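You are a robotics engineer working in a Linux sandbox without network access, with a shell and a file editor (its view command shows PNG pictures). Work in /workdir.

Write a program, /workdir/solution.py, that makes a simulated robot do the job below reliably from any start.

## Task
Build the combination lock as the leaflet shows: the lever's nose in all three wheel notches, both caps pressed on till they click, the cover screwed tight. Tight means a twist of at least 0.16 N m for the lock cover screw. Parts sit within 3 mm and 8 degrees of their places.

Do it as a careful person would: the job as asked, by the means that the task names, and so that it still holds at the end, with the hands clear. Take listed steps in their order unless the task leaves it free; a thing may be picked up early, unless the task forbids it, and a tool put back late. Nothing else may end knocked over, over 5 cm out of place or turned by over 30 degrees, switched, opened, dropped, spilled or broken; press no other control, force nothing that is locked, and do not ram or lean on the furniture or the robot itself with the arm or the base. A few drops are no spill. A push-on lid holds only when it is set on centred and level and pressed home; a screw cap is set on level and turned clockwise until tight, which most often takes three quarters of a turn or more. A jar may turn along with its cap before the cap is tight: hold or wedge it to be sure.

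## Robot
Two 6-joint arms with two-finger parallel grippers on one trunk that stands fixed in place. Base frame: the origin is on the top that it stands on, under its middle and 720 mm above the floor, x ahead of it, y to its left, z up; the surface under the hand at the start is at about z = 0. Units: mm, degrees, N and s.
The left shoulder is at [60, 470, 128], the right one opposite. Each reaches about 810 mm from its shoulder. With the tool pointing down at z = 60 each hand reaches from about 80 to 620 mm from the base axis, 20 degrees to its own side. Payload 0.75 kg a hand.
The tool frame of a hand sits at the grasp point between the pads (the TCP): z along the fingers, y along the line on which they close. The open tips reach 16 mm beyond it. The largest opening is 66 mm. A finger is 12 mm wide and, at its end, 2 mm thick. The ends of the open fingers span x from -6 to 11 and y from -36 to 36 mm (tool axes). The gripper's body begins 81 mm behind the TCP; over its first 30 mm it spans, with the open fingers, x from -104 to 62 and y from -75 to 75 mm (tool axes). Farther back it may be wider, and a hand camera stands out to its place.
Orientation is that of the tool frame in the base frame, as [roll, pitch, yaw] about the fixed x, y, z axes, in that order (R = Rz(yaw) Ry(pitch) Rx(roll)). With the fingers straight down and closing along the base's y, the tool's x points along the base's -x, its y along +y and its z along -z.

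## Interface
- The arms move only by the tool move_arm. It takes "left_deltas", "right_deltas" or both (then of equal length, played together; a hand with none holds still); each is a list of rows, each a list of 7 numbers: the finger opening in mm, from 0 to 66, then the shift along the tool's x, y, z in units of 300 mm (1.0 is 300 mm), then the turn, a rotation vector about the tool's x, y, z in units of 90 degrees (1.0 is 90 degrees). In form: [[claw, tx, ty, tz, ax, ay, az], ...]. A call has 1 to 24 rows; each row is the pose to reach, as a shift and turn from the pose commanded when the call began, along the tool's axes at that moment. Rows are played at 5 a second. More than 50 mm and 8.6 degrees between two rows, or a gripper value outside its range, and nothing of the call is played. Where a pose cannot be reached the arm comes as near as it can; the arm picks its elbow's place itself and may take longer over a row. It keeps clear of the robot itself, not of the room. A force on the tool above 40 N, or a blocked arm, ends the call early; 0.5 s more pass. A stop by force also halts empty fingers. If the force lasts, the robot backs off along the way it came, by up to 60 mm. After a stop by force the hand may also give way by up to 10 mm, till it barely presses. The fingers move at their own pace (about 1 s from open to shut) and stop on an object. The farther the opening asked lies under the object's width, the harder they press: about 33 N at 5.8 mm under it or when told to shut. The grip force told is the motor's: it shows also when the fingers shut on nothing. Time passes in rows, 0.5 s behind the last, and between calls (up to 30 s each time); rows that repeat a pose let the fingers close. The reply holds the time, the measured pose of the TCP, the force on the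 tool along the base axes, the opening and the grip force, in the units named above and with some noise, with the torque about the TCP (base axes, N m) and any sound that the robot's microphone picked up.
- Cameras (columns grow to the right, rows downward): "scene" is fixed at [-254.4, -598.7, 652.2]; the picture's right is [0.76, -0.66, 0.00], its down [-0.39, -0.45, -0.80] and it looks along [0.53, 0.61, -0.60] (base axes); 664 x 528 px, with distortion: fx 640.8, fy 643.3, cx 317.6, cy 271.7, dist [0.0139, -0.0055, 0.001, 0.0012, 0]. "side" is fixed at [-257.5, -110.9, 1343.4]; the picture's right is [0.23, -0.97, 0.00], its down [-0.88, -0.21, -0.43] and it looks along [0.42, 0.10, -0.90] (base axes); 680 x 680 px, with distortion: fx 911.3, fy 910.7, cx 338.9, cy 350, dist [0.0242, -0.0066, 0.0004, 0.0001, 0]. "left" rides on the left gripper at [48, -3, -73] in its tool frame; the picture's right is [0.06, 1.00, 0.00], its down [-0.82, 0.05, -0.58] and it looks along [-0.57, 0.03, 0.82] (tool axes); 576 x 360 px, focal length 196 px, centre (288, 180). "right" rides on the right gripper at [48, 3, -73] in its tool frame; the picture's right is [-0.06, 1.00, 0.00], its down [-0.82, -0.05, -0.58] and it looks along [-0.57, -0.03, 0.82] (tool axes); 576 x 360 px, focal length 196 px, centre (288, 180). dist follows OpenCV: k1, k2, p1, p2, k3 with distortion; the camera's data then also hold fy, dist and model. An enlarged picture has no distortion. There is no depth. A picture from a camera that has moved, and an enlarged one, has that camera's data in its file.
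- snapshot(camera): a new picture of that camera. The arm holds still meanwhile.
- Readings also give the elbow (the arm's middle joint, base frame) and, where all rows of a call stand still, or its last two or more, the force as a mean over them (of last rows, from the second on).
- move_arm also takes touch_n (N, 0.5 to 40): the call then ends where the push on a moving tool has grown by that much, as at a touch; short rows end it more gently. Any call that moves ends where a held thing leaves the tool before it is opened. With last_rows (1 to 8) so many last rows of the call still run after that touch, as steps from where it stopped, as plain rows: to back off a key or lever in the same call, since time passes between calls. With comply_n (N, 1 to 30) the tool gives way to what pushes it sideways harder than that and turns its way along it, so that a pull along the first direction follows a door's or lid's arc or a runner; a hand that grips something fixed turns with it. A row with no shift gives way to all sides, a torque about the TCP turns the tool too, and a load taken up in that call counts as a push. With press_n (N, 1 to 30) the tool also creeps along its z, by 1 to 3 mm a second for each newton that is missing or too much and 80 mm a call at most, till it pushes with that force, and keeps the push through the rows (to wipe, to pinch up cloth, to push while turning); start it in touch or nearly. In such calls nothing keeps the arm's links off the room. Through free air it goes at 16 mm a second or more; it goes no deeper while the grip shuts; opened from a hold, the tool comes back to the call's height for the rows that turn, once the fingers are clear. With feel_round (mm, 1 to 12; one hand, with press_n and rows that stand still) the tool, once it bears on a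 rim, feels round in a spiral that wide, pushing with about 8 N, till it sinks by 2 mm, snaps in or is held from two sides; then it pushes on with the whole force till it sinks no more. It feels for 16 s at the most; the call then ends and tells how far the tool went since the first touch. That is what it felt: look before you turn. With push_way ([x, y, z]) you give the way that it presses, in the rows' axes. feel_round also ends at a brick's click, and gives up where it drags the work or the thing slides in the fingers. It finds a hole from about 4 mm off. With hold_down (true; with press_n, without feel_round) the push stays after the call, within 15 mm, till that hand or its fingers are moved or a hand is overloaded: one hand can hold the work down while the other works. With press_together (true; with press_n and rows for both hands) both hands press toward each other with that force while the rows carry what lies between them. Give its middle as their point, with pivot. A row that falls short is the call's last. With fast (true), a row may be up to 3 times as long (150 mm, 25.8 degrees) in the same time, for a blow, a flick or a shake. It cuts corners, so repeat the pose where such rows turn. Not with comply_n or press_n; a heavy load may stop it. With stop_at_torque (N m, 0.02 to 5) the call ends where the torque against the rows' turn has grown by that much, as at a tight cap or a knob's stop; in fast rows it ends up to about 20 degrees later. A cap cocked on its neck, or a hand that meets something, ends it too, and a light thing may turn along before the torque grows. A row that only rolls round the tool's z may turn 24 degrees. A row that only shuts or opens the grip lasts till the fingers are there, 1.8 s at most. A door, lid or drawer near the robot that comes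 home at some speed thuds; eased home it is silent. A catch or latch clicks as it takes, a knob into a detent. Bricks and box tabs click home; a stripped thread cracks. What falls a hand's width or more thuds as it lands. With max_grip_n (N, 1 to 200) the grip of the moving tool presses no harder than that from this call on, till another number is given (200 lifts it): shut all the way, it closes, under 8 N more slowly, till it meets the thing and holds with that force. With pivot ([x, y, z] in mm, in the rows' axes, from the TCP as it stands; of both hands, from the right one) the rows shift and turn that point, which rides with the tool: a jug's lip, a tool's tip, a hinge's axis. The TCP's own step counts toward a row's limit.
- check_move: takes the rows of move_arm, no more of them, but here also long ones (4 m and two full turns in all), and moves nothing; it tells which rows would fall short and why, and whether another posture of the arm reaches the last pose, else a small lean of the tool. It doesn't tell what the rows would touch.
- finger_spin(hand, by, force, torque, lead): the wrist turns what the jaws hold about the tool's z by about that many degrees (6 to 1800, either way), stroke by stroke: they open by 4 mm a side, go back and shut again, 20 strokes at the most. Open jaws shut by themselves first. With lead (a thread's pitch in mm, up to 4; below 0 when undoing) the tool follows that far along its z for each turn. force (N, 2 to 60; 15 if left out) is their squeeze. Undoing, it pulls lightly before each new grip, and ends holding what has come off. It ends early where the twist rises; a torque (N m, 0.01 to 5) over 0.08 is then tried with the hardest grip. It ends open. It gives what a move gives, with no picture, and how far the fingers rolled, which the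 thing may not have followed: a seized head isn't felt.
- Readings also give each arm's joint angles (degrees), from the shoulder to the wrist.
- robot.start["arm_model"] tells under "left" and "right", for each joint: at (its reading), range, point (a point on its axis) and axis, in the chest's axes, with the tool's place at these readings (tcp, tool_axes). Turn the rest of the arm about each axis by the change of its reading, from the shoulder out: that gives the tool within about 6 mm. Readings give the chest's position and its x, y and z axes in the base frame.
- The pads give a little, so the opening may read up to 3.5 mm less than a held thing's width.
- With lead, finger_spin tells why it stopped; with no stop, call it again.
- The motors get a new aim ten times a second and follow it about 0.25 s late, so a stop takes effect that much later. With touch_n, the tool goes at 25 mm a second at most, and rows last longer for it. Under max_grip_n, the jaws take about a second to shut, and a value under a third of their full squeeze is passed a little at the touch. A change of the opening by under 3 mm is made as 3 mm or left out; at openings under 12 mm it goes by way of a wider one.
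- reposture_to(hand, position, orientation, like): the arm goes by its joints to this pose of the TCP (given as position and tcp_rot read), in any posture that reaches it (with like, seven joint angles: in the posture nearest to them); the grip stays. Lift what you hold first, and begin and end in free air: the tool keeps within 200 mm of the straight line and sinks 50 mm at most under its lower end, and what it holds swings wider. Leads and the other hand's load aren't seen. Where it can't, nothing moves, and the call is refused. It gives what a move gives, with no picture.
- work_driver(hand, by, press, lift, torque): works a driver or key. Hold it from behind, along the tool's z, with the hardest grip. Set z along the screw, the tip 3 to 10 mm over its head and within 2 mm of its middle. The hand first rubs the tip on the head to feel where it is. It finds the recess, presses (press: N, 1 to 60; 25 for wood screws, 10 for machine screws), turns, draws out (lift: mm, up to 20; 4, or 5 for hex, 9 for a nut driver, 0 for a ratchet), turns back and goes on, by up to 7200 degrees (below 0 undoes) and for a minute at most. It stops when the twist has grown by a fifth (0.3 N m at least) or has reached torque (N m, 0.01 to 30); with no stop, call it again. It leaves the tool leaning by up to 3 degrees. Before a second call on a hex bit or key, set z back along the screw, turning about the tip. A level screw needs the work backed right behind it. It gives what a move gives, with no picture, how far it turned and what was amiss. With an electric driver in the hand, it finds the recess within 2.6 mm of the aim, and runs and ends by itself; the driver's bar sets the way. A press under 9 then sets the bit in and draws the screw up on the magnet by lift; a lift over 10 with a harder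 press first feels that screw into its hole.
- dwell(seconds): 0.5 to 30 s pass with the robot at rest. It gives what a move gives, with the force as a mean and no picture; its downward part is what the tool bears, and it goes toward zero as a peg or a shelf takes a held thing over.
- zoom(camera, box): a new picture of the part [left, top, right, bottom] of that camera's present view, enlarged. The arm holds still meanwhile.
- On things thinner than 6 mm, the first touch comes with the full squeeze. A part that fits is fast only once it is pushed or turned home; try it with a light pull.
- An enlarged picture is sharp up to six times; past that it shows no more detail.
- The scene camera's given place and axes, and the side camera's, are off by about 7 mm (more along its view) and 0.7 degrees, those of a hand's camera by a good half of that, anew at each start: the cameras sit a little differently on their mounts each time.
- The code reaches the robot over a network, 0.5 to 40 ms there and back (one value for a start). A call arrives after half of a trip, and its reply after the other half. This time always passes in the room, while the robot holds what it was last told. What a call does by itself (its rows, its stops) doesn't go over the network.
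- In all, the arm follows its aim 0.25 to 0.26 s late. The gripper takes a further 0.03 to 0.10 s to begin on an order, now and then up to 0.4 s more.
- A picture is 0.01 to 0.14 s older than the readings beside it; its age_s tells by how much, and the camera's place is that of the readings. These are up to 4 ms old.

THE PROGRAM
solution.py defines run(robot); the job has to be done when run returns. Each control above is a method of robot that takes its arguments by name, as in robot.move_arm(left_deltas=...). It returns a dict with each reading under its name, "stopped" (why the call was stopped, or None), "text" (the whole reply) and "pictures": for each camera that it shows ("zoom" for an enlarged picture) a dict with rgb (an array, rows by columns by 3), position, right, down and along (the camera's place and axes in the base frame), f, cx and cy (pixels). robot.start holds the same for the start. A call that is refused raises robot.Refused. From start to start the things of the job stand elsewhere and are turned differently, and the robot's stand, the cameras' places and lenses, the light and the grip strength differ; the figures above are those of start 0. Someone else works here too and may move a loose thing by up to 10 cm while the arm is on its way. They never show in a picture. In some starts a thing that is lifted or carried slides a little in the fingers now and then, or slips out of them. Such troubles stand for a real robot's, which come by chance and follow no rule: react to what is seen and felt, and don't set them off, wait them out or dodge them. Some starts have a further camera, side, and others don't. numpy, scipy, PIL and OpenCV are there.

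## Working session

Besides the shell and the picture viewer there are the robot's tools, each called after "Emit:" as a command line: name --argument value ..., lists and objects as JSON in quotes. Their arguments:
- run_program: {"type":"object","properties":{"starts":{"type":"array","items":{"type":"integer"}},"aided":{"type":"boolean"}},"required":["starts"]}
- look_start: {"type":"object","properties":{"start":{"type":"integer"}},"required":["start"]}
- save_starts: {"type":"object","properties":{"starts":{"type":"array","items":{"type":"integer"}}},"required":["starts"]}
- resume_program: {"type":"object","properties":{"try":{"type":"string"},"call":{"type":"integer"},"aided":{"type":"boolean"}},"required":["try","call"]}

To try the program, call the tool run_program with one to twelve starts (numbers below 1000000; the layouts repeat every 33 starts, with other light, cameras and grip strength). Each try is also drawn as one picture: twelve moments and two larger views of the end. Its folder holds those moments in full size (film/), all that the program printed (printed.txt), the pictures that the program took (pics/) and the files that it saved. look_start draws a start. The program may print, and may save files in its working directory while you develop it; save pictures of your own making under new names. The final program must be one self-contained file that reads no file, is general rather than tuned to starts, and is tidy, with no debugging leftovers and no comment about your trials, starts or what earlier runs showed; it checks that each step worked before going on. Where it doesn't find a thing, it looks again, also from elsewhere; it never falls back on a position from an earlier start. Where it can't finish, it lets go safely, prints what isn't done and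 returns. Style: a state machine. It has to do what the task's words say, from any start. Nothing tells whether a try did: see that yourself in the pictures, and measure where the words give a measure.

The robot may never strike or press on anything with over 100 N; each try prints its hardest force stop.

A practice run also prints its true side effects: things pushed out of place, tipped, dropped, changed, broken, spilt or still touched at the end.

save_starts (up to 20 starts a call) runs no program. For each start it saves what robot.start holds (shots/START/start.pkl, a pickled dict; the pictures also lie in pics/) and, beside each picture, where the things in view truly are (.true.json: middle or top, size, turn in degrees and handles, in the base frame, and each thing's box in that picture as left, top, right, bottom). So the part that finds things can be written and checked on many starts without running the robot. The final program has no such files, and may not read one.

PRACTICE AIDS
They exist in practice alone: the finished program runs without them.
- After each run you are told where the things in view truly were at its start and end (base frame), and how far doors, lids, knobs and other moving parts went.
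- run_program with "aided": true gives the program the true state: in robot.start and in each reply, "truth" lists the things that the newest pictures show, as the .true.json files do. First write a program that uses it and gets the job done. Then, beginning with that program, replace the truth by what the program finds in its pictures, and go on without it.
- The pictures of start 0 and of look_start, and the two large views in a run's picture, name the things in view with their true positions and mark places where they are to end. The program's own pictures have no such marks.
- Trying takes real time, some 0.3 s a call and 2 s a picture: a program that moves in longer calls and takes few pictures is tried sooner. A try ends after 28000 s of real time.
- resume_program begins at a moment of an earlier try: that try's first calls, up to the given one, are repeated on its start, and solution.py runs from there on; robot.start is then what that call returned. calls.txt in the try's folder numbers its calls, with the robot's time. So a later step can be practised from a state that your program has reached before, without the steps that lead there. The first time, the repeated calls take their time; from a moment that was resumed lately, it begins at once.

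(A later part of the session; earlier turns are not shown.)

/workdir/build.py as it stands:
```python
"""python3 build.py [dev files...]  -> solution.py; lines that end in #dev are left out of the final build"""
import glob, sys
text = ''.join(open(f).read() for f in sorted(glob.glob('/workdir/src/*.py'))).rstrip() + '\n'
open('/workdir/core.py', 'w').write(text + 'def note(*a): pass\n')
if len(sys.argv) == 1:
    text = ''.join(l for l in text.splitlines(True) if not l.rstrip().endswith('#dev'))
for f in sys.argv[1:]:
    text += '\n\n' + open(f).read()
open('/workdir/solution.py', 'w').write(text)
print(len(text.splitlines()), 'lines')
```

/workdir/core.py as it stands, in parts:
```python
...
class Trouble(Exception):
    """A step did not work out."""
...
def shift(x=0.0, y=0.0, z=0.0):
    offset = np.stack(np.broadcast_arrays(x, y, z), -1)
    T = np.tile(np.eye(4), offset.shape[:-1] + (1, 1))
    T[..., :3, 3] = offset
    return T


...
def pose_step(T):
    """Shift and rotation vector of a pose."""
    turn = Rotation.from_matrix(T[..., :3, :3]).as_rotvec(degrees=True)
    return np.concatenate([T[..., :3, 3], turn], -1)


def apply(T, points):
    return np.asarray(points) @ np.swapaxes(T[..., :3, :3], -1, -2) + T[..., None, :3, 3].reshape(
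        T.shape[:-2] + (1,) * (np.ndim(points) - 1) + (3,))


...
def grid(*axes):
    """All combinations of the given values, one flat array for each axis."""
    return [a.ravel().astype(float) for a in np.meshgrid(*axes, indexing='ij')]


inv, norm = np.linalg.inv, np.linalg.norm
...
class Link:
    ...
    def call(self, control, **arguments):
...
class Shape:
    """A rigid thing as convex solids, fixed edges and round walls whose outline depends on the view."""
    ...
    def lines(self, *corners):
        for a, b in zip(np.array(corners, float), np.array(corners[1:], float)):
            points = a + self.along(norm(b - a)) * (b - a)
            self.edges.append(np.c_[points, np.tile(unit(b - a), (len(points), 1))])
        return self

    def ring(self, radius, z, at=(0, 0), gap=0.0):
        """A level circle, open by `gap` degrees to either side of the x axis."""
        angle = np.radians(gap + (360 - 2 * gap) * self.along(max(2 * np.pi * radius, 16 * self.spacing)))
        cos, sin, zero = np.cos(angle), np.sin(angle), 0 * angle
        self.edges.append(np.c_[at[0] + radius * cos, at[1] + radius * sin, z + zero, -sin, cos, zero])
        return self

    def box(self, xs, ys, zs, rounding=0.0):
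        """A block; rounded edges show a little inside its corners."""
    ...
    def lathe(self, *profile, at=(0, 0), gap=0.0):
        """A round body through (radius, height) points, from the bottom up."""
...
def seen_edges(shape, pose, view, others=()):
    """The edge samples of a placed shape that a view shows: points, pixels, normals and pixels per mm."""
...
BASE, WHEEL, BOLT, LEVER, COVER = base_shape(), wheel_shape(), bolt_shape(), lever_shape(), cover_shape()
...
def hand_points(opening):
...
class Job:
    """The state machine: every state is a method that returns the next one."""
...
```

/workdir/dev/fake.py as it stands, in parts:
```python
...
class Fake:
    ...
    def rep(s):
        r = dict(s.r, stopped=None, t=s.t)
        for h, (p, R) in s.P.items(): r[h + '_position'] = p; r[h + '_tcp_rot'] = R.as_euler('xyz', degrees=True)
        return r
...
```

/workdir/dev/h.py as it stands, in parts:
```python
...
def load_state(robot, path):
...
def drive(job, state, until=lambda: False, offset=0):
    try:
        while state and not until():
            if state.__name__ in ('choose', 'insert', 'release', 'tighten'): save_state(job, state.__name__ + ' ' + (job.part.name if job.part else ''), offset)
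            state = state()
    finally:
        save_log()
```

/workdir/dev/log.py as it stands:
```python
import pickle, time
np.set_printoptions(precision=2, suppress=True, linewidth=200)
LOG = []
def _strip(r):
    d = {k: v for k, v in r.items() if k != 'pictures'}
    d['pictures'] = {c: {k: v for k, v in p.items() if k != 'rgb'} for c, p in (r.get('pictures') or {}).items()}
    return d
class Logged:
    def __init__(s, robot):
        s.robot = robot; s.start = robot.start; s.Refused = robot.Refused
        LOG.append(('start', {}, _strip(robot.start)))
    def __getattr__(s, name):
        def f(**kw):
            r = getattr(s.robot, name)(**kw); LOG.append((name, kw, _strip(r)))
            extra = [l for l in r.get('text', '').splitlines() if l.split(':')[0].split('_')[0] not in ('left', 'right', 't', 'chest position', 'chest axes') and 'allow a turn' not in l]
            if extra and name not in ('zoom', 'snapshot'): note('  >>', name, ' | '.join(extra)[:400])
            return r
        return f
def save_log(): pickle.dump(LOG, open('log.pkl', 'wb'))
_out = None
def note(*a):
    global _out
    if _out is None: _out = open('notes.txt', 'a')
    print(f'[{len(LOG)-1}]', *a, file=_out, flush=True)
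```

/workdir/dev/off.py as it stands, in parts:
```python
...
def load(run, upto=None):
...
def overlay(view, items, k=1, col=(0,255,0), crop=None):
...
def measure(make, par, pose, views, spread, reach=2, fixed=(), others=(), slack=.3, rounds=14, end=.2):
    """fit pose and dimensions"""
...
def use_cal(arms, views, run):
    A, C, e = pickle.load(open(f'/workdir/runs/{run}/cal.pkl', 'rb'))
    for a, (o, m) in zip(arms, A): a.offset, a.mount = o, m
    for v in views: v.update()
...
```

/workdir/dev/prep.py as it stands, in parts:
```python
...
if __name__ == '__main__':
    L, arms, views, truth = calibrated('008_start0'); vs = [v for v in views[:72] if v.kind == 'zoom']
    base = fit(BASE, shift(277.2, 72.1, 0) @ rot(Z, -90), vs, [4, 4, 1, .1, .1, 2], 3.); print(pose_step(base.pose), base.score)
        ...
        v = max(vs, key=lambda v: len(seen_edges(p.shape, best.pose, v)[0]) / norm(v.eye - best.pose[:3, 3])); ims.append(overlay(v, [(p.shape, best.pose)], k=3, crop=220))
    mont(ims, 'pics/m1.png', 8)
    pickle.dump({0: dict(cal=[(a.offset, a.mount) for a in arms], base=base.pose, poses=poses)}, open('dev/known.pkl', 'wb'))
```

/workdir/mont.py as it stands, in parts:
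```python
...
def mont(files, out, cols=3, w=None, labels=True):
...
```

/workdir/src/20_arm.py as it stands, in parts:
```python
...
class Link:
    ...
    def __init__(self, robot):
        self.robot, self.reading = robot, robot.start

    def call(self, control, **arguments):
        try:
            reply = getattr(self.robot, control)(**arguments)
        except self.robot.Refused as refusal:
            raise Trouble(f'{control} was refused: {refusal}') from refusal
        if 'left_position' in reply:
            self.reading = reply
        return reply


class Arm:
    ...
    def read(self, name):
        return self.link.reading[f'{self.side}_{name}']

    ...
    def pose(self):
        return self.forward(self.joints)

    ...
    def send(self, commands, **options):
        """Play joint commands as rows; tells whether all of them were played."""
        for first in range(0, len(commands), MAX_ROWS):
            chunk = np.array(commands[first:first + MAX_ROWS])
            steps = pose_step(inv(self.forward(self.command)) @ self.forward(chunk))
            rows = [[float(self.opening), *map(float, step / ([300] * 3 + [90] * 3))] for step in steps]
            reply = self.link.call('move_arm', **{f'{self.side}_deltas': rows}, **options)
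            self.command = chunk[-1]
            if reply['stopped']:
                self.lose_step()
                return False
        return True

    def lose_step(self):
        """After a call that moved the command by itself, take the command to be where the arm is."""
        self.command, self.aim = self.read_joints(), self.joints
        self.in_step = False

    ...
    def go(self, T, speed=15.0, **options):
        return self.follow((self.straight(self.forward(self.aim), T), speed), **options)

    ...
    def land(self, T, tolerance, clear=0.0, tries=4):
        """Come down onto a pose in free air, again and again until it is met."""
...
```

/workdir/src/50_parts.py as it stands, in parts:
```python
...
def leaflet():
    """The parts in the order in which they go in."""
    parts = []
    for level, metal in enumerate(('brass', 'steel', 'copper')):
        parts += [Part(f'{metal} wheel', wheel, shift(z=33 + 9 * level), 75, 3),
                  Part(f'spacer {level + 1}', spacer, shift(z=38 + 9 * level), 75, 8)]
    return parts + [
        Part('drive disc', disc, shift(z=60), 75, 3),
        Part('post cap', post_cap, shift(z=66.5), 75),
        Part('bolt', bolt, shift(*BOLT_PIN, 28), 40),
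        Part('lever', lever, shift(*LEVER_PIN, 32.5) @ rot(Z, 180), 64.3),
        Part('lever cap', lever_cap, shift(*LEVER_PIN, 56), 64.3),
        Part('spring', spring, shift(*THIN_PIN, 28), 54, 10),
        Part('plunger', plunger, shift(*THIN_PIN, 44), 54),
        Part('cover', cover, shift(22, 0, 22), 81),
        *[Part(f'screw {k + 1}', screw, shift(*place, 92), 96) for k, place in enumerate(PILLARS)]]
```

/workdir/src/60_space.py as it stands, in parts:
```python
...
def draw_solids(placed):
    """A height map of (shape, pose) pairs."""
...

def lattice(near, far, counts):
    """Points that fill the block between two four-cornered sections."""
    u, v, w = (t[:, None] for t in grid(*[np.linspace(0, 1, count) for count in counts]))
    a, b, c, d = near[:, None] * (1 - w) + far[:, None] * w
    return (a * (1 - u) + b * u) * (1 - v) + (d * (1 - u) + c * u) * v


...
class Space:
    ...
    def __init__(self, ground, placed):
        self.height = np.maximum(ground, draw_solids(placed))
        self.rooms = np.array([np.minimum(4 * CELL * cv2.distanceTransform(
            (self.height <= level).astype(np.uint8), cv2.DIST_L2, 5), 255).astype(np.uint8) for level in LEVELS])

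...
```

```bash
cd /workdir && cat > /tmp/t7.py <<'EOF'
from dev.off import *
out = pickle.load(open('/workdir/runs/014_start0/probe.pkl','rb'))
arm = load('008_start0', 1)[1][1]
import matplotlib; matplotlib.use('Agg'); import matplotlib.pyplot as plt
fig,ax=plt.subplots(2,3,figsize=(16,9))
for zone in (0,1):
    D=[(T, 'row 3' in t and 'body' in t) for z,T,t in out if z==zone and ('row 1' not in t and 'row 2' not in t)]
    Ts=np.array([d[0] for d in D]); bad=np.array([d[1] for d in D])
    c = arm.shoulder[:2] if zone==0 else np.zeros(2)
    P=apply(Ts,hand_points(40.))[~bad].reshape(-1,3); r=norm(P[:,:2]-c,axis=-1)
    ax[zone,0].plot(r,P[:,2],'.',ms=1); ax[zone,0].set_xlim(0,200); ax[zone,0].grid()
    for k,(a,b) in enumerate(((0,80),(80,140))):
        m=(P[:,2]>a)&(P[:,2]<b); ax[zone,k+1].plot(*(P[m,:2]-c).T,'.',ms=1); ax[zone,k+1].plot(*(Ts[bad,:2,3]-c).T,'r+'); ax[zone,k+1].axis([-50,220,-120,220]); ax[zone,k+1].grid()
plt.tight_layout(); plt.savefig('pics/m1.png',dpi=80)
EOF
python3 /tmp/t7.py
```

```text
Traceback (most recent call last):
  File "/tmp/t7.py", line 4, in <module>
    import matplotlib; matplotlib.use('Agg'); import matplotlib.pyplot as plt
    ^^^^^^^^^^^^^^^^^
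ModuleNotFoundError: No module named 'matplotlib'
```

```bash
cd /workdir && cat > /tmp/t7.py <<'EOF'
from dev.off import *
out = pickle.load(open('/workdir/runs/014_start0/probe.pkl','rb'))
arm = load('008_start0', 1)[1][1]
ims=[]
def plot(P,Q,o):
    im=np.full((440,440,3),255,'uint8')
    for g in range(-200,400,50):
        cv2.line(im,(int((g+o[0])*1.6),0),(int((g+o[0])*1.6),439),(200,200,200) if g else (255,0,0)); cv2.line(im,(0,439-int((g+o[1])*1.6)),(439,439-int((g+o[1])*1.6)),(200,200,200) if g else (255,0,0))
    for S,col,r in ((P,(0,0,0),0),(Q,(0,0,255),2)):
        for p in S: cv2.circle(im,(int((p[0]+o[0])*1.6),439-int((p[1]+o[1])*1.6)),r,col,-1)
    ims.append(im)
for zone in (0,1):
    D=[(T, 'row 3' in t and 'body' in t) for z,T,t in out if z==zone and ('row 1' not in t and 'row 2' not in t)]
    Ts=np.array([d[0] for d in D]); bad=np.array([d[1] for d in D])
    c = arm.shoulder[:2] if zone==0 else np.zeros(2)
    P=apply(Ts,hand_points(40.))[~bad].reshape(-1,3); r=norm(P[:,:2]-c,axis=-1)
    plot(np.c_[r,P[:,2]],np.c_[norm(Ts[bad,:2,3]-c,axis=1),Ts[bad,2,3]],(0,0))
    for k,(a,b) in enumerate(((0,70),(70,130))):
        m=(P[:,2]>a)&(P[:,2]<b); plot(P[m,:2]-c,Ts[bad,:2,3]-c,(50,50 if zone==0 else 140))
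mont(ims,'pics/m1.png',3)
EOF
python3 /tmp/t7.py
```

```text
(no output)
```

View /workdir/pics/m1.png

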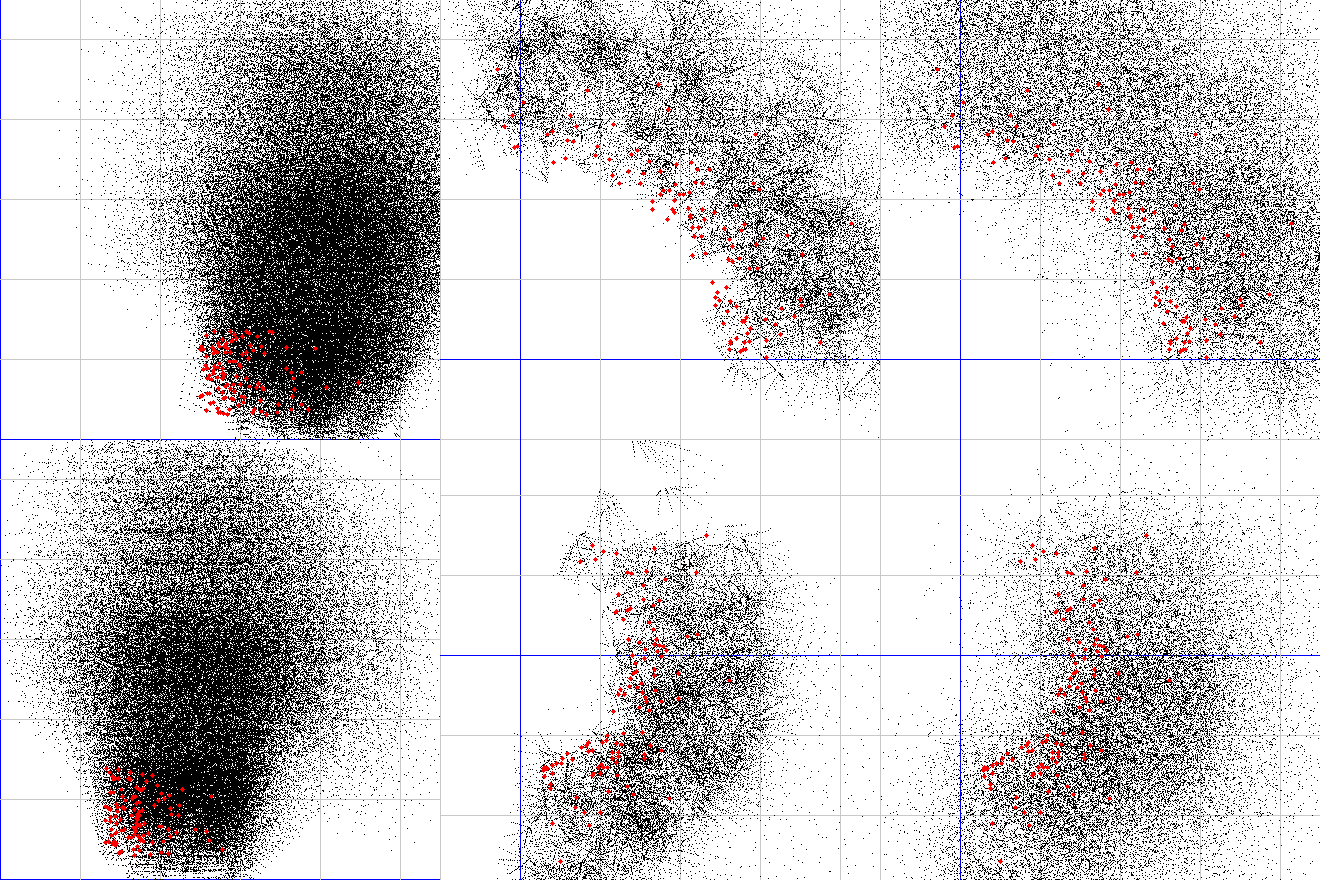

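```bash
cd /workdir && python3 - <<'EOF'
import re
s=open('src/20_arm.py').read()
s=s.replace("""            if reply['stopped']:
                self.lose_step()""","""            if reply['stopped'] or 'out of reach' in reply['text']:
                self.lose_step()""")
s=s.replace("""        self.robot, self.reading = robot, robot.start
""","""        self.robot, self.reading, self.clicks = robot, robot.start, 0
""")
s=s.replace("""        if 'left_position' in reply:
            self.reading = reply
""","""        if 'left_position' in reply:
            self.reading = reply
            self.clicks += any(line.startswith('heard') and ('snap' in line or 'click' in line)
                               for line in reply['text'].splitlines())
""")
open('src/20_arm.py','w').write(s)
s=open('src/60_space.py').read()
s=s.replace("""def lattice(""","""def robot_body():
    \"\"\"The room that the robot keeps free round its mast and shoulders.\"\"\"
    shape = Shape(50.0)
    for radius, top in ((56, 70), (38, 110), (20, 590)):
        shape.lathe((radius, 0), (radius, top))
    for side, (radius, top) in product((-1, 1), ((118, 80), (88, 130), (50, 190))):
        shape.lathe((radius, 0), (radius, top), at=(60, 470 * side))
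    return shape, np.eye(4)


def lattice(""")
s=s.replace("draw_solids(placed))\n        self.rooms","draw_solids([robot_body(), *placed]))\n        self.rooms")
open('src/60_space.py','w').write(s)
s=open('src/50_parts.py').read()
s=s.replace("shift(z=66.5)","shift(z=68.3)")
open('src/50_parts.py','w').write(s)
s=open('dev/fake.py').read()
s=s.replace("stopped=None, t=s.t","stopped=None, t=s.t, text=''")
open('dev/fake.py','w').write(s)
EOF
cat > dev/e8.py <<'EOF'
class J(Job):
    def insert(self):
        part, arm = self.part, self.move.arm
        if 'cap' not in part.name: return Job.insert(self)
        home = self.base @ self.seat @ inv(self.held)
        arm.land(shift(z=part.entry + 3) @ home, 0.8); c = self.link.clicks
        for height in (5, 2, -1, -4, -8, -12):
            moved = arm.go(shift(z=height) @ home, 3)
            note('  press', height, arm.pose[:3, 3] - home[:3, 3], arm.read('wrist_force'), arm.read('grip_width'))
            if not moved or self.link.clicks > c: break
        arm.go(shift(z=arm.pose[2, 3] - home[2, 3]) @ home, 5)
        return self.release
    def blocked(self):
        arm = self.move.arm
        arm.send([arm.command] * 5, press_n=8, feel_round=4); arm.lose_step()
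        home = self.base @ self.seat @ inv(self.held)
        note('  felt', arm.pose[:3, 3] - home[:3, 3])
        if arm.pose[2, 3] - home[2, 3] > self.part.entry - 3: raise Trouble('blocked')
        return self.release
def run(robot):
    job, n = load_state(robot, '012_start0/state_175.pkl'); job.__class__ = J
    job.parts[7].seat = shift(z=68.3); job.parts[7].pose = job.base @ job.parts[7].seat
    drive(job, job.choose, lambda: job.parts[-3].fitted, n)
EOF
python3 build.py dev/log.py dev/known.py dev/h.py dev/e8.py
```

```text
1255 lines
```

Emit:
resume_program --try "runs/012_start0" --call 175

```text
start 0: the program crashed; ended at 378 s after 45 calls; force stops 0; side effects: sl lever is still touched; picture: runs/015_start0/film.png
truly, at the start (base frame, mm): brass lock wheel middle [409.0, 357.0, 21.0], turned -58.0 degrees; wheel spacer middle [490.0, 366.0, 20.0], turned -93.0 degrees; steel lock wheel middle [320.0, 271.0, 21.0], turned -153.0 degrees; wheel spacer middle [487.0, 308.0, 20.0], turned -93.0 degrees; copper lock wheel middle [324.0, 361.0, 21.0], turned -23.0 degrees; wheel spacer middle [484.0, 250.0, 20.0], turned -93.0 degrees; drive disc middle [405.0, 267.0, 21.0], turned -93.0 degrees; lock bolt middle [150.0, -320.0, 18.0], turned -67.0 degrees; lock lever middle [143.0, 115.0, 12.0], turned -61.0 degrees; relock spring middle [377.0, -324.0, 8.0], turned -1.0 degrees; relock plunger middle [394.0, -52.0, 11.0], turned 170.0 degrees; lock cover middle [437.0, 51.0, 39.0], turned 79.0 degrees; post cap middle [161.0, 56.0, 6.0], turned 44.0 degrees; lever cap middle [167.0, -217.0, 6.0], turned -114.0 degrees; lock cover screw middle [192.0, -88.0, 4.0], turned 26.0 degrees; lock cover screw middle [98.0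, -219.0, 4.0], turned -57.0 degrees
truly, at the end (base frame, mm): brass lock wheel middle [278.0, 72.0, 37.0], turned -88.0 degrees; wheel spacer middle [278.0, 72.0, 41.0], turned 0.0 degrees; steel lock wheel middle [278.0, 72.0, 45.0], turned -89.0 degrees; wheel spacer middle [278.0, 72.0, 50.0], turned 15.0 degrees; copper lock wheel middle [278.0, 73.0, 54.0], turned -90.0 degrees; wheel spacer middle [278.0, 73.0, 59.0], turned 30.0 degrees; drive disc middle [278.0, 72.0, 64.0], turned -120.0 degrees; lock bolt middle [278.0, 5.0, 47.0], turned -90.0 degrees; lock lever middle [284.0, 29.0, 77.0], turned -90.0 degrees; relock spring middle [377.0, -324.0, 8.0], turned -1.0 degrees; relock plunger middle [394.0, -52.0, 11.0], turned 170.0 degrees; lock cover middle [437.0, 51.0, 39.0], turned 79.0 degrees; post cap middle [278.0, 72.0, 74.0], turned 60.0 degrees; lever cap middle [167.0, -217.0, 6.0], turned -114.0 degrees; lock cover screw middle [192.0, -88.0, 4.0], turned 26.0 degrees; lock cover screw middle [98.0, -219.0, 4.0], turned -57.0 degrees
Traceback (most recent call last):
  File "solution.py", line 1255, in run
    drive(job, job.choose, lambda: job.parts[-3].fitted, n)
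    ~~~~~^^^^^^^^^^^^^^^^^^^^^^^^^^^^^^^^^^^^^^^^^^^^^^^^^^
  File "solution.py", line 1228, in drive
    state = state()
  File "solution.py", line 1250, in blocked
    if arm.pose[2, 3] - home[2, 3] > self.part.entry - 3: raise Trouble('blocked')
                                                          ^^^^^^^^^^^^^^^^^^^^^^^^
<run_path>.Trouble: blocked
```

```bash
cd /workdir && cut -c1-230 runs/015_start0/notes.txt; ls runs/015_start0 runs/015_start0/pics; cat mont.py
```

```text
[0] STATE 175 choose post cap
[0] PLAN bolt right 8.8 [131.95 -43.38  -0.3 ] tilts [5, 5] [ 64. -16. 151.  -5.  49. -46.] [ 82.  27.  93.  -3.  65. -36.] pt [ 2.45 -0.   23.75]
[3]   land [-1.21 -0.03 -0.75] [ 0.39  0.23  0.02 -0.04  0.09  0.37]
[4]   fit 1 BOLT [ 0.02  0.1   0.29  0.03  0.14 -0.04] score 0.70 n 254
[5]   land [ 0.35 -0.14 -0.58] [-0.07  0.23 -0.04 -0.07 -0.06  0.02]
[6]   grip 23.8 32.6 miss [-0.75 -0.   -1.45]
[9]   land [-1.18 -0.93 -0.41] [ 0.09 -0.13  0.31  0.1  -0.15  0.18]
[12] PLAN bolt right 5.3 final tilts [15, 15] [ 73.  15. 113.  16.  43. 121.] [ 61.  24.  92.  10.  51. 145.] pt [21.64  0.   29.09]
[15]   land [-0.86  0.7   0.69] [ 0.15 -0.15  0.11  0.05 -0.3  -0.2 ]
[16]   fit 2 BOLT [-0.36 -0.99  0.39  0.15  0.23  0.63] score 0.71 n 230
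[17]   land [-0.34  0.43  0.19] [ 0.08  0.08 -0.2  -0.11  0.22  0.16]
[18]   grip 23.3 32.5 miss [-0.92 -0.   -0.15]
[21]   land [-0.44  0.06 -0.1 ] [ 0.08  0.02 -0.03 -0.12  0.08  0.02]
[23]   fit 3 BASE [ 0.16  1.58 -0.55 -0.05  0.12 -0.05] score 0.71 n 524
[23]   fit 4 BOLT [-0.25 -1.33  0.11  0.45  0.6  -1.56] score 0.69 n 214
[23]   fit 5 BOLT [ 0.51 -1.32 -2.16  0.42  0.6  -1.59] score 0.64 n 215
[23]   fit 6 BOLT [ 1.05 -0.95 -2.88  0.08 -0.73 -2.3 ] score 0.44 n 215
[23]   HELD [-0.93  0.92  0.23  0.39  0.53 -1.56] [0.69, 0.64, 0.44]
[23] STATE 198 insert bolt
[24]   land [ 0.03  0.03 -0.41] [-0.02  0.08 -0.06  0.05  0.07  0.12]
[25]   push 7.0 [ 0.87 -0.04  0.7 ] [1.1, 1.8, 2.3] 23.3
[26]   push 0.0 [1.8  0.29 2.11] [1.6, 1.9, 3.9] 23.3
[26] STATE 201 release bolt
[31]   fit 7 BASE [-0.24  0.   -0.1  -0.02  0.09 -0.03] score 0.69 n 603
[31]   fit 8 BOLT [ 0.06  0.83  3.12  0.42 -0.05 -0.09] score 0.71 n 230
[31] SEATED bolt [-0.97  0.05  3.09  0.05  0.42 -0.09] 0.71
[31] STATE 206 choose bolt
[31] PLAN lever left 3.6 final tilts [10, 10] [ 78.  10. 120.  -5.  40.  21.] [ 62.  27.  86.   6.  58. -31.] pt [ 5.76 -0.   21.6 ]
[34]   land [-0.32  1.39  0.19] [ 0.05 -0.17  0.16 -0.1   0.18  0.09]
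[35]   fit 9 LEVER [-0.33  0.01  0.49 -0.02  0.04 -0.44] score 0.59 n 266
[36]   land [ 0.13  0.09 -0.09] [-0.08 -0.12  0.23  0.13 -0.38  0.01]
[37]   grip 17.5 32.6 miss [-0.01 -0.   -0.32]
[40]   land [-1.1   1.22  1.37] [ 0.04 -0.63  0.78  0.03 -0.55  0.22]
[42]   fit 10 BASE [ 0.58 -2.1   0.19  0.04 -0.03  0.04] score 0.66 n 406
[42]   fit 11 LEVER [ 0.1  -0.42  0.32 -0.03 -0.02  0.32] score 0.70 n 255
[42]   fit 12 LEVER [-0.76 -0.38 -2.01  0.07 -0.47  0.45] score 0.70 n 255
[42]   fit 13 LEVER [-0.8  -0.32  0.05  0.05  0.21  1.01] score 0.39 n 253
[42]   HELD [ 0.18 -0.2   0.37 -0.08 -0.12  0.39] [0.7, 0.7, 0.39]
[42] STATE 217 insert lever
[43]   land [0.35 0.19 0.3 ] [ 0.08  0.07 -0.21 -0.36  0.28 -0.07]
[44]   push 26.799999999999997 [ 0.92 -2.53  7.33] [0.0, -2.2, 13.6] 17.5
[45]   >> move_arm the left tool went since the first touch: [4.8, -0.7, 0.0]
[45]   felt [ 5.75 -3.32 34.15]
runs/015_start0:
calls.txt
film
film.png
log.pkl
notes.txt
ov001.jpg
ov002.jpg
ov003.jpg
ov004.jpg
ov005.jpg
ov006.jpg
ov007.jpg
ov008.jpg
ov009.jpg
ov010.jpg
ov011.jpg
ov012.jpg
ov013.jpg
pics
printed.txt
solution.py
state_175.pkl
state_198.pkl
state_201.pkl
state_206.pkl
state_217.pkl

runs/015_start0/pics:
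210_zoom.json
210_zoom.png
214_zoom.json
214_zoom.png
228_zoom.json
228_zoom.png
235_zoom.json
235_zoom.png
236_zoom.json
236_zoom.png
243_zoom.json
243_zoom.png
244_zoom.json
244_zoom.png
249_zoom.json
249_zoom.png
255_zoom.json
255_zoom.png
256_zoom.json
256_zoom.png
import sys, cv2, numpy as np
def mont(files, out, cols=3, w=None, labels=True):
    ims=[cv2.imread(f) if isinstance(f,str) else f for f in files]
    if w: ims=[cv2.resize(i,(w,int(i.shape[0]*w/i.shape[1])),interpolation=cv2.INTER_AREA if w<i.shape[1] else cv2.INTER_CUBIC) for i in ims]
    H=max(i.shape[0] for i in ims); W=max(i.shape[1] for i in ims)
    rows=(len(ims)+cols-1)//cols
    M=np.zeros((rows*H,cols*W,3),np.uint8)
    for k,i in enumerate(ims):
        y,x=(k//cols)*H,(k%cols)*W
        M[y:y+i.shape[0],x:x+i.shape[1]]=i
        if labels and isinstance(files[k],str): cv2.putText(M,files[k][-32:],(x+3,y+14),0,0.45,(0,255,255),1)
    cv2.imwrite(out,M)
if __name__=='__main__':
    mont(sys.argv[4:],sys.argv[1],int(sys.argv[2]),int(sys.argv[3]) or None)
```

```bash
cd /workdir && python3 mont.py pics/m1.png 2 760 runs/015_start0/ov00{3,4,7,8}.jpg runs/015_start0/ov01{0,1}.jpg
```

```text
(no output)
```

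View /workdir/pics/m1.png

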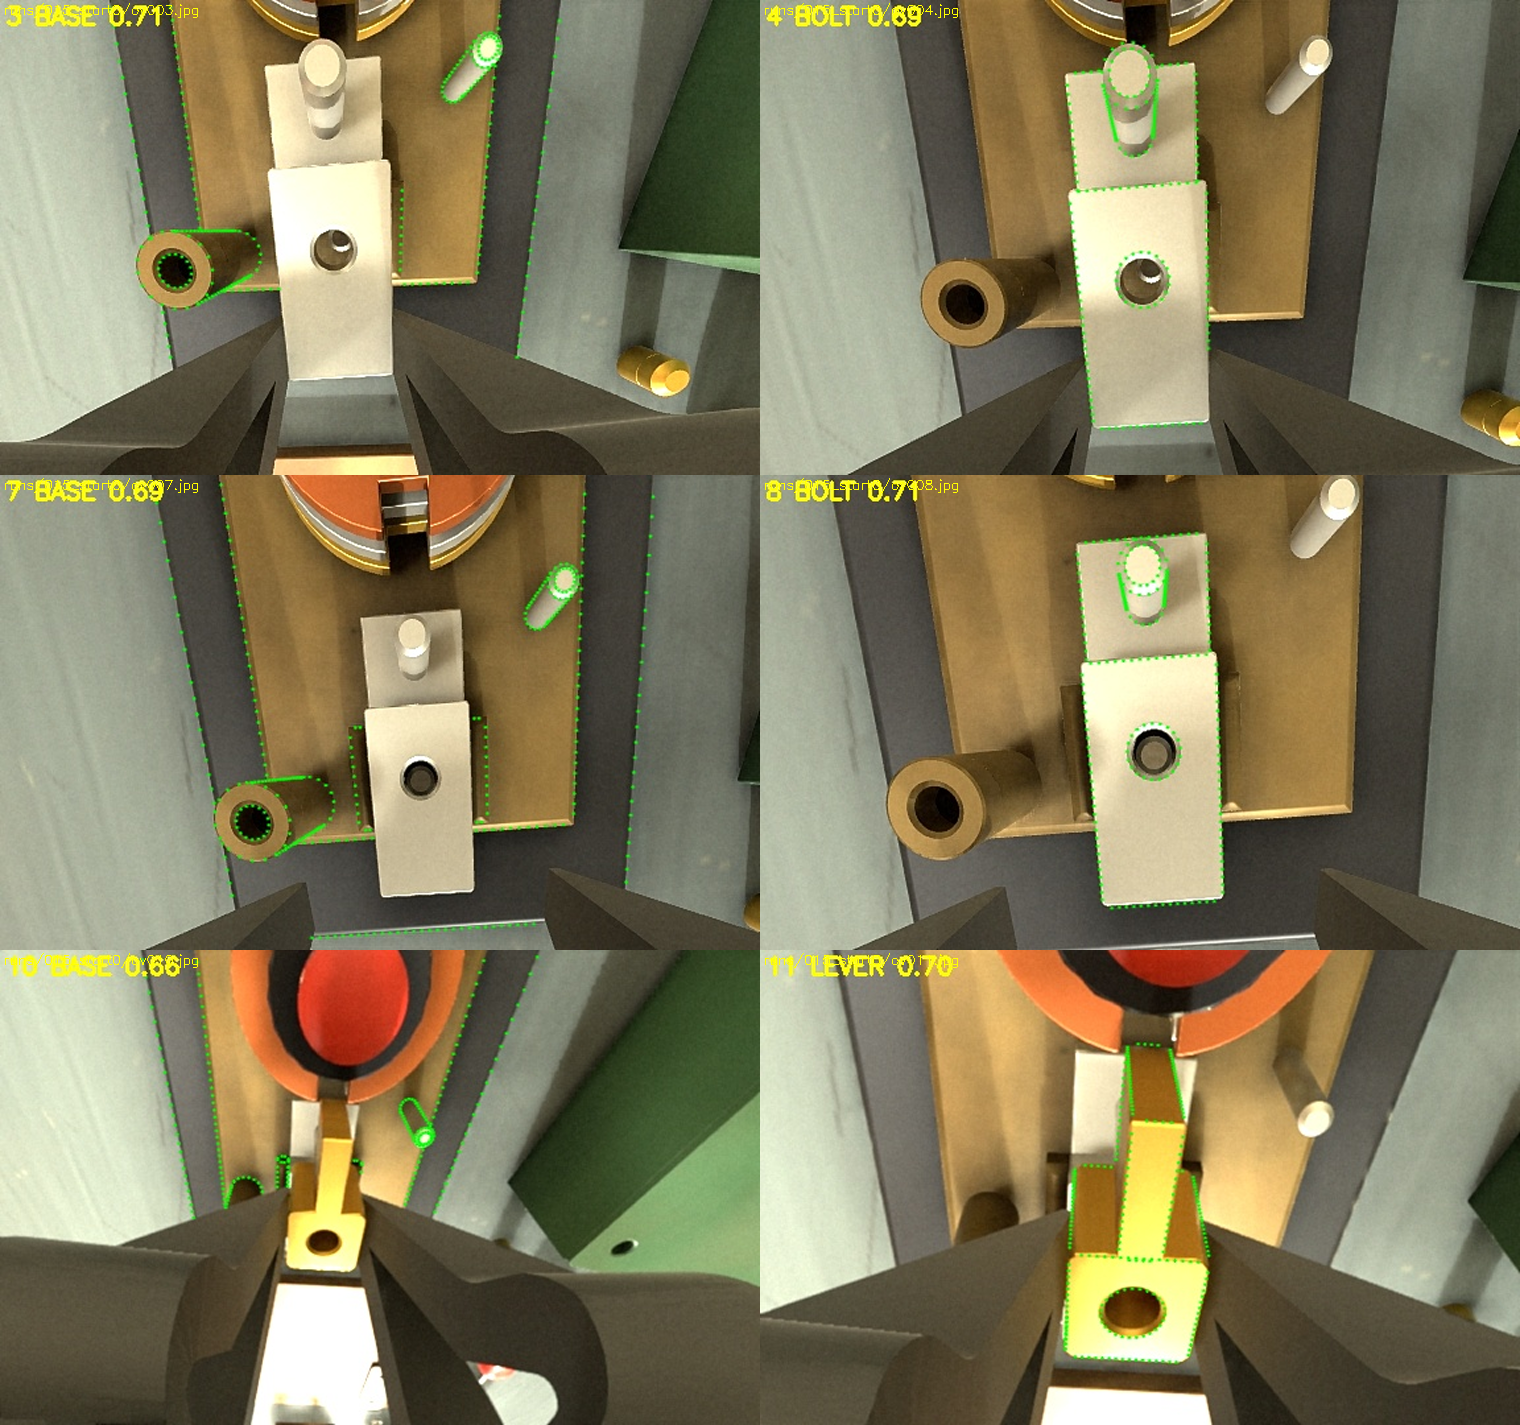

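```bash
cd /workdir && cat > dev/e9.py <<'EOF'
def run(robot):
    job, n = load_state(robot, '015_start0/state_217.pkl'); arm = job.move.arm
    r = job.link.call('snapshot', camera='left'); r2 = job.link.call('snapshot', camera='scene')
    for t in r['truth'] + r2['truth']: note({k: v for k, v in t.items() if k != 'box'})
    note('base', pose_step(job.base)); note('lever', pose_step(arm.pose @ job.held), apply(arm.pose @ job.held, LEVER.middle), 'in lock', pose_step(inv(job.base) @ arm.pose @ job.held))
    note('bolt', apply(job.parts[8].pose, BOLT.middle))
EOF
python3 build.py dev/log.py dev/known.py dev/h.py dev/e9.py; tail -5 runs/015_start0/calls.txt
```

```text
1238 lines
216 357.6 s zoom
217 357.6 s zoom
218 359.9 s move_arm
219 361.2 s move_arm
220 377.9 s move_arm
```

Emit:
resume_program --try "runs/015_start0" --call 217 --aided true

```text
start 0: the program ran to its end; ended at 358 s after 2 calls; force stops 0; side effects: none; picture: runs/016_start0/film.png
truly, at the start (base frame, mm): brass lock wheel middle [409.0, 357.0, 21.0], turned -58.0 degrees; wheel spacer middle [490.0, 366.0, 20.0], turned -93.0 degrees; steel lock wheel middle [320.0, 271.0, 21.0], turned -153.0 degrees; wheel spacer middle [487.0, 308.0, 20.0], turned -93.0 degrees; copper lock wheel middle [324.0, 361.0, 21.0], turned -23.0 degrees; wheel spacer middle [484.0, 250.0, 20.0], turned -93.0 degrees; drive disc middle [405.0, 267.0, 21.0], turned -93.0 degrees; lock bolt middle [150.0, -320.0, 18.0], turned -67.0 degrees; lock lever middle [143.0, 115.0, 12.0], turned -61.0 degrees; relock spring middle [377.0, -324.0, 8.0], turned -1.0 degrees; relock plunger middle [394.0, -52.0, 11.0], turned 170.0 degrees; lock cover middle [437.0, 51.0, 39.0], turned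 79.0 degrees; post cap middle [161.0, 56.0, 6.0], turned 44.0 degrees; lever cap middle [167.0, -217.0, 6.0], turned -114.0 degrees; lock cover screw middle [192.0, -88.0, 4.0], turned 26.0 degrees; lock cover screw middle [98.0, -219.0, 4.0], turned -57.0 degrees
truly, at the end (base frame, mm): brass lock wheel middle [278.0, 72.0, 37.0], turned -88.0 degrees; steel lock wheel middle [278.0, 72.0, 45.0], turned -89.0 degrees; copper lock wheel middle [278.0, 73.0, 54.0], turned -90.0 degrees; drive disc middle [278.0, 72.0, 64.0], turned -120.0 degrees; lock bolt middle [278.0, 5.0, 47.0], turned -90.0 degrees; lock lever middle [193.0, 59.0, 12.0], turned -105.0 degrees; relock spring middle [377.0, -324.0, 8.0], turned -1.0 degrees; relock plunger middle [394.0, -52.0, 11.0], turned 170.0 degrees; lock cover middle [437.0, 51.0, 39.0], turned 79.0 degrees; post cap middle [278.0, 72.0, 74.0], turned 60.0 degrees; lever cap middle [167.0, -217.0, 6.0], turned -114.0 degrees; lock cover screw middle [192.0, -88.0, 4.0], turned 26.0 degrees; lock cover screw middle [98.0, -219.0, 4.0], turned -57.0 degrees; lock plate middle [278.0, 50.0, 41.0], turned -90.0 degrees; lamp mirror middle [295.0, -384.0, 37.0], turned -90.0 degrees; green heat filter middle [295.0, -353.0, 37.0], turned -90.0 degrees
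```

```bash
cd /workdir && cut -c1-260 runs/016_start0/notes.txt
```

```text
[2] {'name': 'brass lock wheel', 'centre': [278.0, 72.0, 37.0], 'size': [54.0, 54.0, 5.0], 'yaw': -88.0, 'tilt': 0, 'foot_top_z': [34.0, 39.0]}
[2] {'name': 'steel lock wheel', 'centre': [278.0, 72.0, 45.0], 'size': [54.0, 54.0, 5.0], 'yaw': -89.0, 'tilt': 0, 'foot_top_z': [43.0, 48.0]}
[2] {'name': 'copper lock wheel', 'centre': [278.0, 73.0, 54.0], 'size': [54.0, 54.0, 5.0], 'yaw': -90.0, 'tilt': 0, 'foot_top_z': [52.0, 57.0]}
[2] {'name': 'drive disc', 'centre': [278.0, 72.0, 64.0], 'size': [35.0, 35.0, 6.0], 'yaw': -120.0, 'tilt': 0, 'foot_top_z': [61.0, 67.0]}
[2] {'name': 'lock bolt', 'centre': [278.0, 5.0, 47.0], 'size': [65.0, 24.0, 36.0], 'yaw': -90.0, 'tilt': 0, 'foot_top_z': [29.0, 66.0]}
[2] {'name': 'lock lever', 'centre': [193.0, 59.0, 12.0], 'size': [35.0, 18.0, 23.0], 'yaw': -105.0, 'tilt': 0, 'foot_top_z': [0.0, 23.0]}
[2] {'name': 'relock spring', 'centre': [377.0, -324.0, 8.0], 'size': [12.0, 12.0, 16.0], 'yaw': -1.0, 'tilt': 0, 'foot_top_z': [0.0, 16.0]}
[2] {'name': 'relock plunger', 'centre': [394.0, -52.0, 11.0], 'size': [14.0, 13.0, 22.0], 'yaw': 170.0, 'tilt': 0, 'foot_top_z': [0.0, 22.0]}
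[2] {'name': 'lock cover', 'centre': [437.0, 51.0, 39.0], 'size': [138.0, 92.0, 78.0], 'yaw': 79.0, 'tilt': 0, 'foot_top_z': [0.0, 78.0]}
[2] {'name': 'post cap', 'centre': [278.0, 72.0, 74.0], 'size': [21.0, 21.0, 12.0], 'yaw': 60.0, 'tilt': 0, 'foot_top_z': [68.0, 81.0]}
[2] {'name': 'lever cap', 'centre': [167.0, -217.0, 6.0], 'size': [16.0, 16.0, 12.0], 'yaw': -114.0, 'tilt': 0, 'foot_top_z': [0.0, 13.0]}
[2] {'name': 'lock cover screw', 'centre': [192.0, -88.0, 4.0], 'size': [11.0, 11.0, 16.0], 'yaw': 26.0, 'tilt': 75, 'foot_top_z': [-3.0, 12.0]}
[2] {'name': 'lock cover screw', 'centre': [98.0, -219.0, 4.0], 'size': [11.0, 11.0, 16.0], 'yaw': -57.0, 'tilt': 76, 'foot_top_z': [-4.0, 13.0]}
[2] {'name': 'lock plate', 'centre': [278.0, 50.0, 41.0], 'size': [190.0, 120.0, 82.0], 'yaw': -90.0, 'tilt': 0, 'foot_top_z': [0.0, 82.0]}
[2] {'name': 'lamp mirror', 'centre': [295.0, -384.0, 37.0], 'size': [6.0, 50.0, 50.0], 'yaw': -90.0, 'tilt': 0, 'foot_top_z': [12.0, 62.0]}
[2] {'name': 'green heat filter', 'centre': [295.0, -353.0, 37.0], 'size': [6.0, 50.0, 50.0], 'yaw': -90.0, 'tilt': 0, 'foot_top_z': [12.0, 62.0]}
[2] {'name': 'brass lock wheel', 'centre': [278.0, 72.0, 37.0], 'size': [54.0, 54.0, 5.0], 'yaw': -88.0, 'tilt': 0, 'foot_top_z': [34.0, 39.0]}
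[2] {'name': 'steel lock wheel', 'centre': [278.0, 72.0, 45.0], 'size': [54.0, 54.0, 5.0], 'yaw': -89.0, 'tilt': 0, 'foot_top_z': [43.0, 48.0]}
[2] {'name': 'copper lock wheel', 'centre': [278.0, 73.0, 54.0], 'size': [54.0, 54.0, 5.0], 'yaw': -90.0, 'tilt': 0, 'foot_top_z': [52.0, 57.0]}
[2] {'name': 'drive disc', 'centre': [278.0, 72.0, 64.0], 'size': [35.0, 35.0, 6.0], 'yaw': -120.0, 'tilt': 0, 'foot_top_z': [61.0, 67.0]}
[2] {'name': 'lock bolt', 'centre': [278.0, 5.0, 47.0], 'size': [65.0, 24.0, 36.0], 'yaw': -90.0, 'tilt': 0, 'foot_top_z': [29.0, 66.0]}
[2] {'name': 'lock lever', 'centre': [193.0, 59.0, 12.0], 'size': [35.0, 18.0, 23.0], 'yaw': -105.0, 'tilt': 0, 'foot_top_z': [0.0, 23.0]}
[2] {'name': 'relock spring', 'centre': [377.0, -324.0, 8.0], 'size': [12.0, 12.0, 16.0], 'yaw': -1.0, 'tilt': 0, 'foot_top_z': [0.0, 16.0]}
[2] {'name': 'relock plunger', 'centre': [394.0, -52.0, 11.0], 'size': [14.0, 13.0, 22.0], 'yaw': 170.0, 'tilt': 0, 'foot_top_z': [0.0, 22.0]}
[2] {'name': 'lock cover', 'centre': [437.0, 51.0, 39.0], 'size': [138.0, 92.0, 78.0], 'yaw': 79.0, 'tilt': 0, 'foot_top_z': [0.0, 78.0]}
[2] {'name': 'post cap', 'centre': [278.0, 72.0, 74.0], 'size': [21.0, 21.0, 12.0], 'yaw': 60.0, 'tilt': 0, 'foot_top_z': [68.0, 81.0]}
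[2] {'name': 'lever cap', 'centre': [167.0, -217.0, 6.0], 'size': [16.0, 16.0, 12.0], 'yaw': -114.0, 'tilt': 0, 'foot_top_z': [0.0, 13.0]}
[2] {'name': 'lock cover screw', 'centre': [192.0, -88.0, 4.0], 'size': [11.0, 11.0, 16.0], 'yaw': 26.0, 'tilt': 75, 'foot_top_z': [-3.0, 12.0]}
[2] {'name': 'lock cover screw', 'centre': [98.0, -219.0, 4.0], 'size': [11.0, 11.0, 16.0], 'yaw': -57.0, 'tilt': 76, 'foot_top_z': [-4.0, 13.0]}
[2] {'name': 'lock plate', 'centre': [278.0, 50.0, 41.0], 'size': [190.0, 120.0, 82.0], 'yaw': -90.0, 'tilt': 0, 'foot_top_z': [0.0, 82.0]}
[2] {'name': 'lamp mirror', 'centre': [295.0, -384.0, 37.0], 'size': [6.0, 50.0, 50.0], 'yaw': -90.0, 'tilt': 0, 'foot_top_z': [12.0, 62.0]}
[2] {'name': 'green heat filter', 'centre': [295.0, -353.0, 37.0], 'size': [6.0, 50.0, 50.0], 'yaw': -90.0, 'tilt': 0, 'foot_top_z': [12.0, 62.0]}
[2] base [277.38  71.71  -0.66  -0.1    0.4  -89.94]
[2] lever [253.22  36.96  71.54   0.21  -0.09  94.86] [252.51  45.44  83.07] in lock [  34.48  -24.6    72.19    0.03    0.36 -175.21]
[2] bolt [277.71   3.46  45.4 ]
```

```bash
cd /workdir
cat > /tmp/t8.py <<'EOF'
from dev.off import *
L,arms,views,truth=load('007_start0'); use_cal(arms,views,'008_start0')
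K=pickle.load(open('dev/known.pkl','rb'))[0]; base=K['base']; print(pose_step(base))
vs=[v for v in views if len(seen_edges(BASE,base,v)[0])>60 and norm(v.eye-base[:3,3])<260][:16]; print(len(vs),[ (v.i, round(v.focal)) for v in vs])
def cbox(s,xs,ys,zs,c):
    (x0,x1),(y0,y1),(z0,z1)=xs,ys,zs
    def loop(i,z): return [(x0+i,y0+i,z),(x1-i,y0+i,z),(x1-i,y1-i,z),(x0+i,y1-i,z),(x0+i,y0+i,z)]
    s.solids.append(np.array(loop(0,z0)[:4]+loop(0,z1-c)[:4]+loop(c,z1)[:4],float))
    s.lines(*loop(c,z1)); s.lines(*loop(0,z1-c)); s.lines(*loop(0,z0)); return s
def make(px0,px1,pw,pz,pc,qx0,qx1,qw,qc,colr,colz,postz,tz,tx,ty,bz,bx,ax,ay,cx,cy,pr,ptop,rz):
    s=Shape(2.5); cbox(s,(px0,px1),(-pw,pw),(0,pz),pc); cbox(s,(qx0,qx1),(-qw,qw),(pz,29),qc)
    s.lathe((colr,29),(colr,colz)).lathe((6,colz),(6,postz-1.5),(4.5,postz))
    s.lathe((3,29),(3,tz-1),(2,tz),at=(tx,ty)).lathe((3.5,29),(3.5,bz-1),(2.5,bz),at=(bx,0))
    for p in ((ax,ay),(cx,cy)): s.lathe((pr,29),(pr,ptop),at=p).ring(3,ptop,p)
    return s.box((58,84),(12.5,17.5),(29,rz),1).box((58,84),(-17.5,-12.5),(29,rz),1)
par=dict(px0=-73,px1=117,pw=60,pz=23,pc=1.5,qx0=-43,qx1=87,qw=42,qc=1.5,colr=11,colz=34,postz=76,tz=55,tx=36,ty=31,bz=41,bx=72,ax=76,ay=-31,cx=-34,cy=32,pr=7,ptop=81.7,rz=34.5)
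sh,T=measure(make,par,shift(z=-1)@base,vs,[3,3,3,.3,.3,1],reach=1.5,slack=.4,rounds=8)
mont([overlay(v,[(sh,T)],k=2) for v in vs[1::3][:4]],'pics/m1.png',2,800)
EOF
python3 /tmp/t8.py
```

```text
[277.14  72.65  -0.19   0.03  -0.04 -89.97]
16 [(3, 196), (4, 391), (5, 978), (6, 782), (8, 196), (9, 391), (10, 978), (11, 782), (13, 196), (14, 391), (15, 978), (16, 782), (19, 196), (20, 391), (21, 971), (22, 782)]
px0=-72.24(0.06) px1=115.63(0.06) pw=59.16(0.03) pz=23.42(0.04) pc=0.02(0.03) qx0=-43.46(0.04) qx1=86.32(0.04) qw=41.74(0.02) qc=-0.05(0.02) colr=10.78(0.03) colz=35.25(0.09) postz=77.63(0.05) tz=56.71(0.05) tx=35.84(0.04) ty=30.88(0.03) bz=42.65(0.05) bx=71.59(0.04) ax=75.84(0.05) ay=-30.75(0.02) cx=-33.66(0.03) cy=31.92(0.03) pr=6.82(0.01) ptop=82.88(0.05) rz=36.10(0.06) score 0.58
  pose [277.08  71.91  -2.16   0.04  -0.09 -89.82] drift 0.2590991332820578
```

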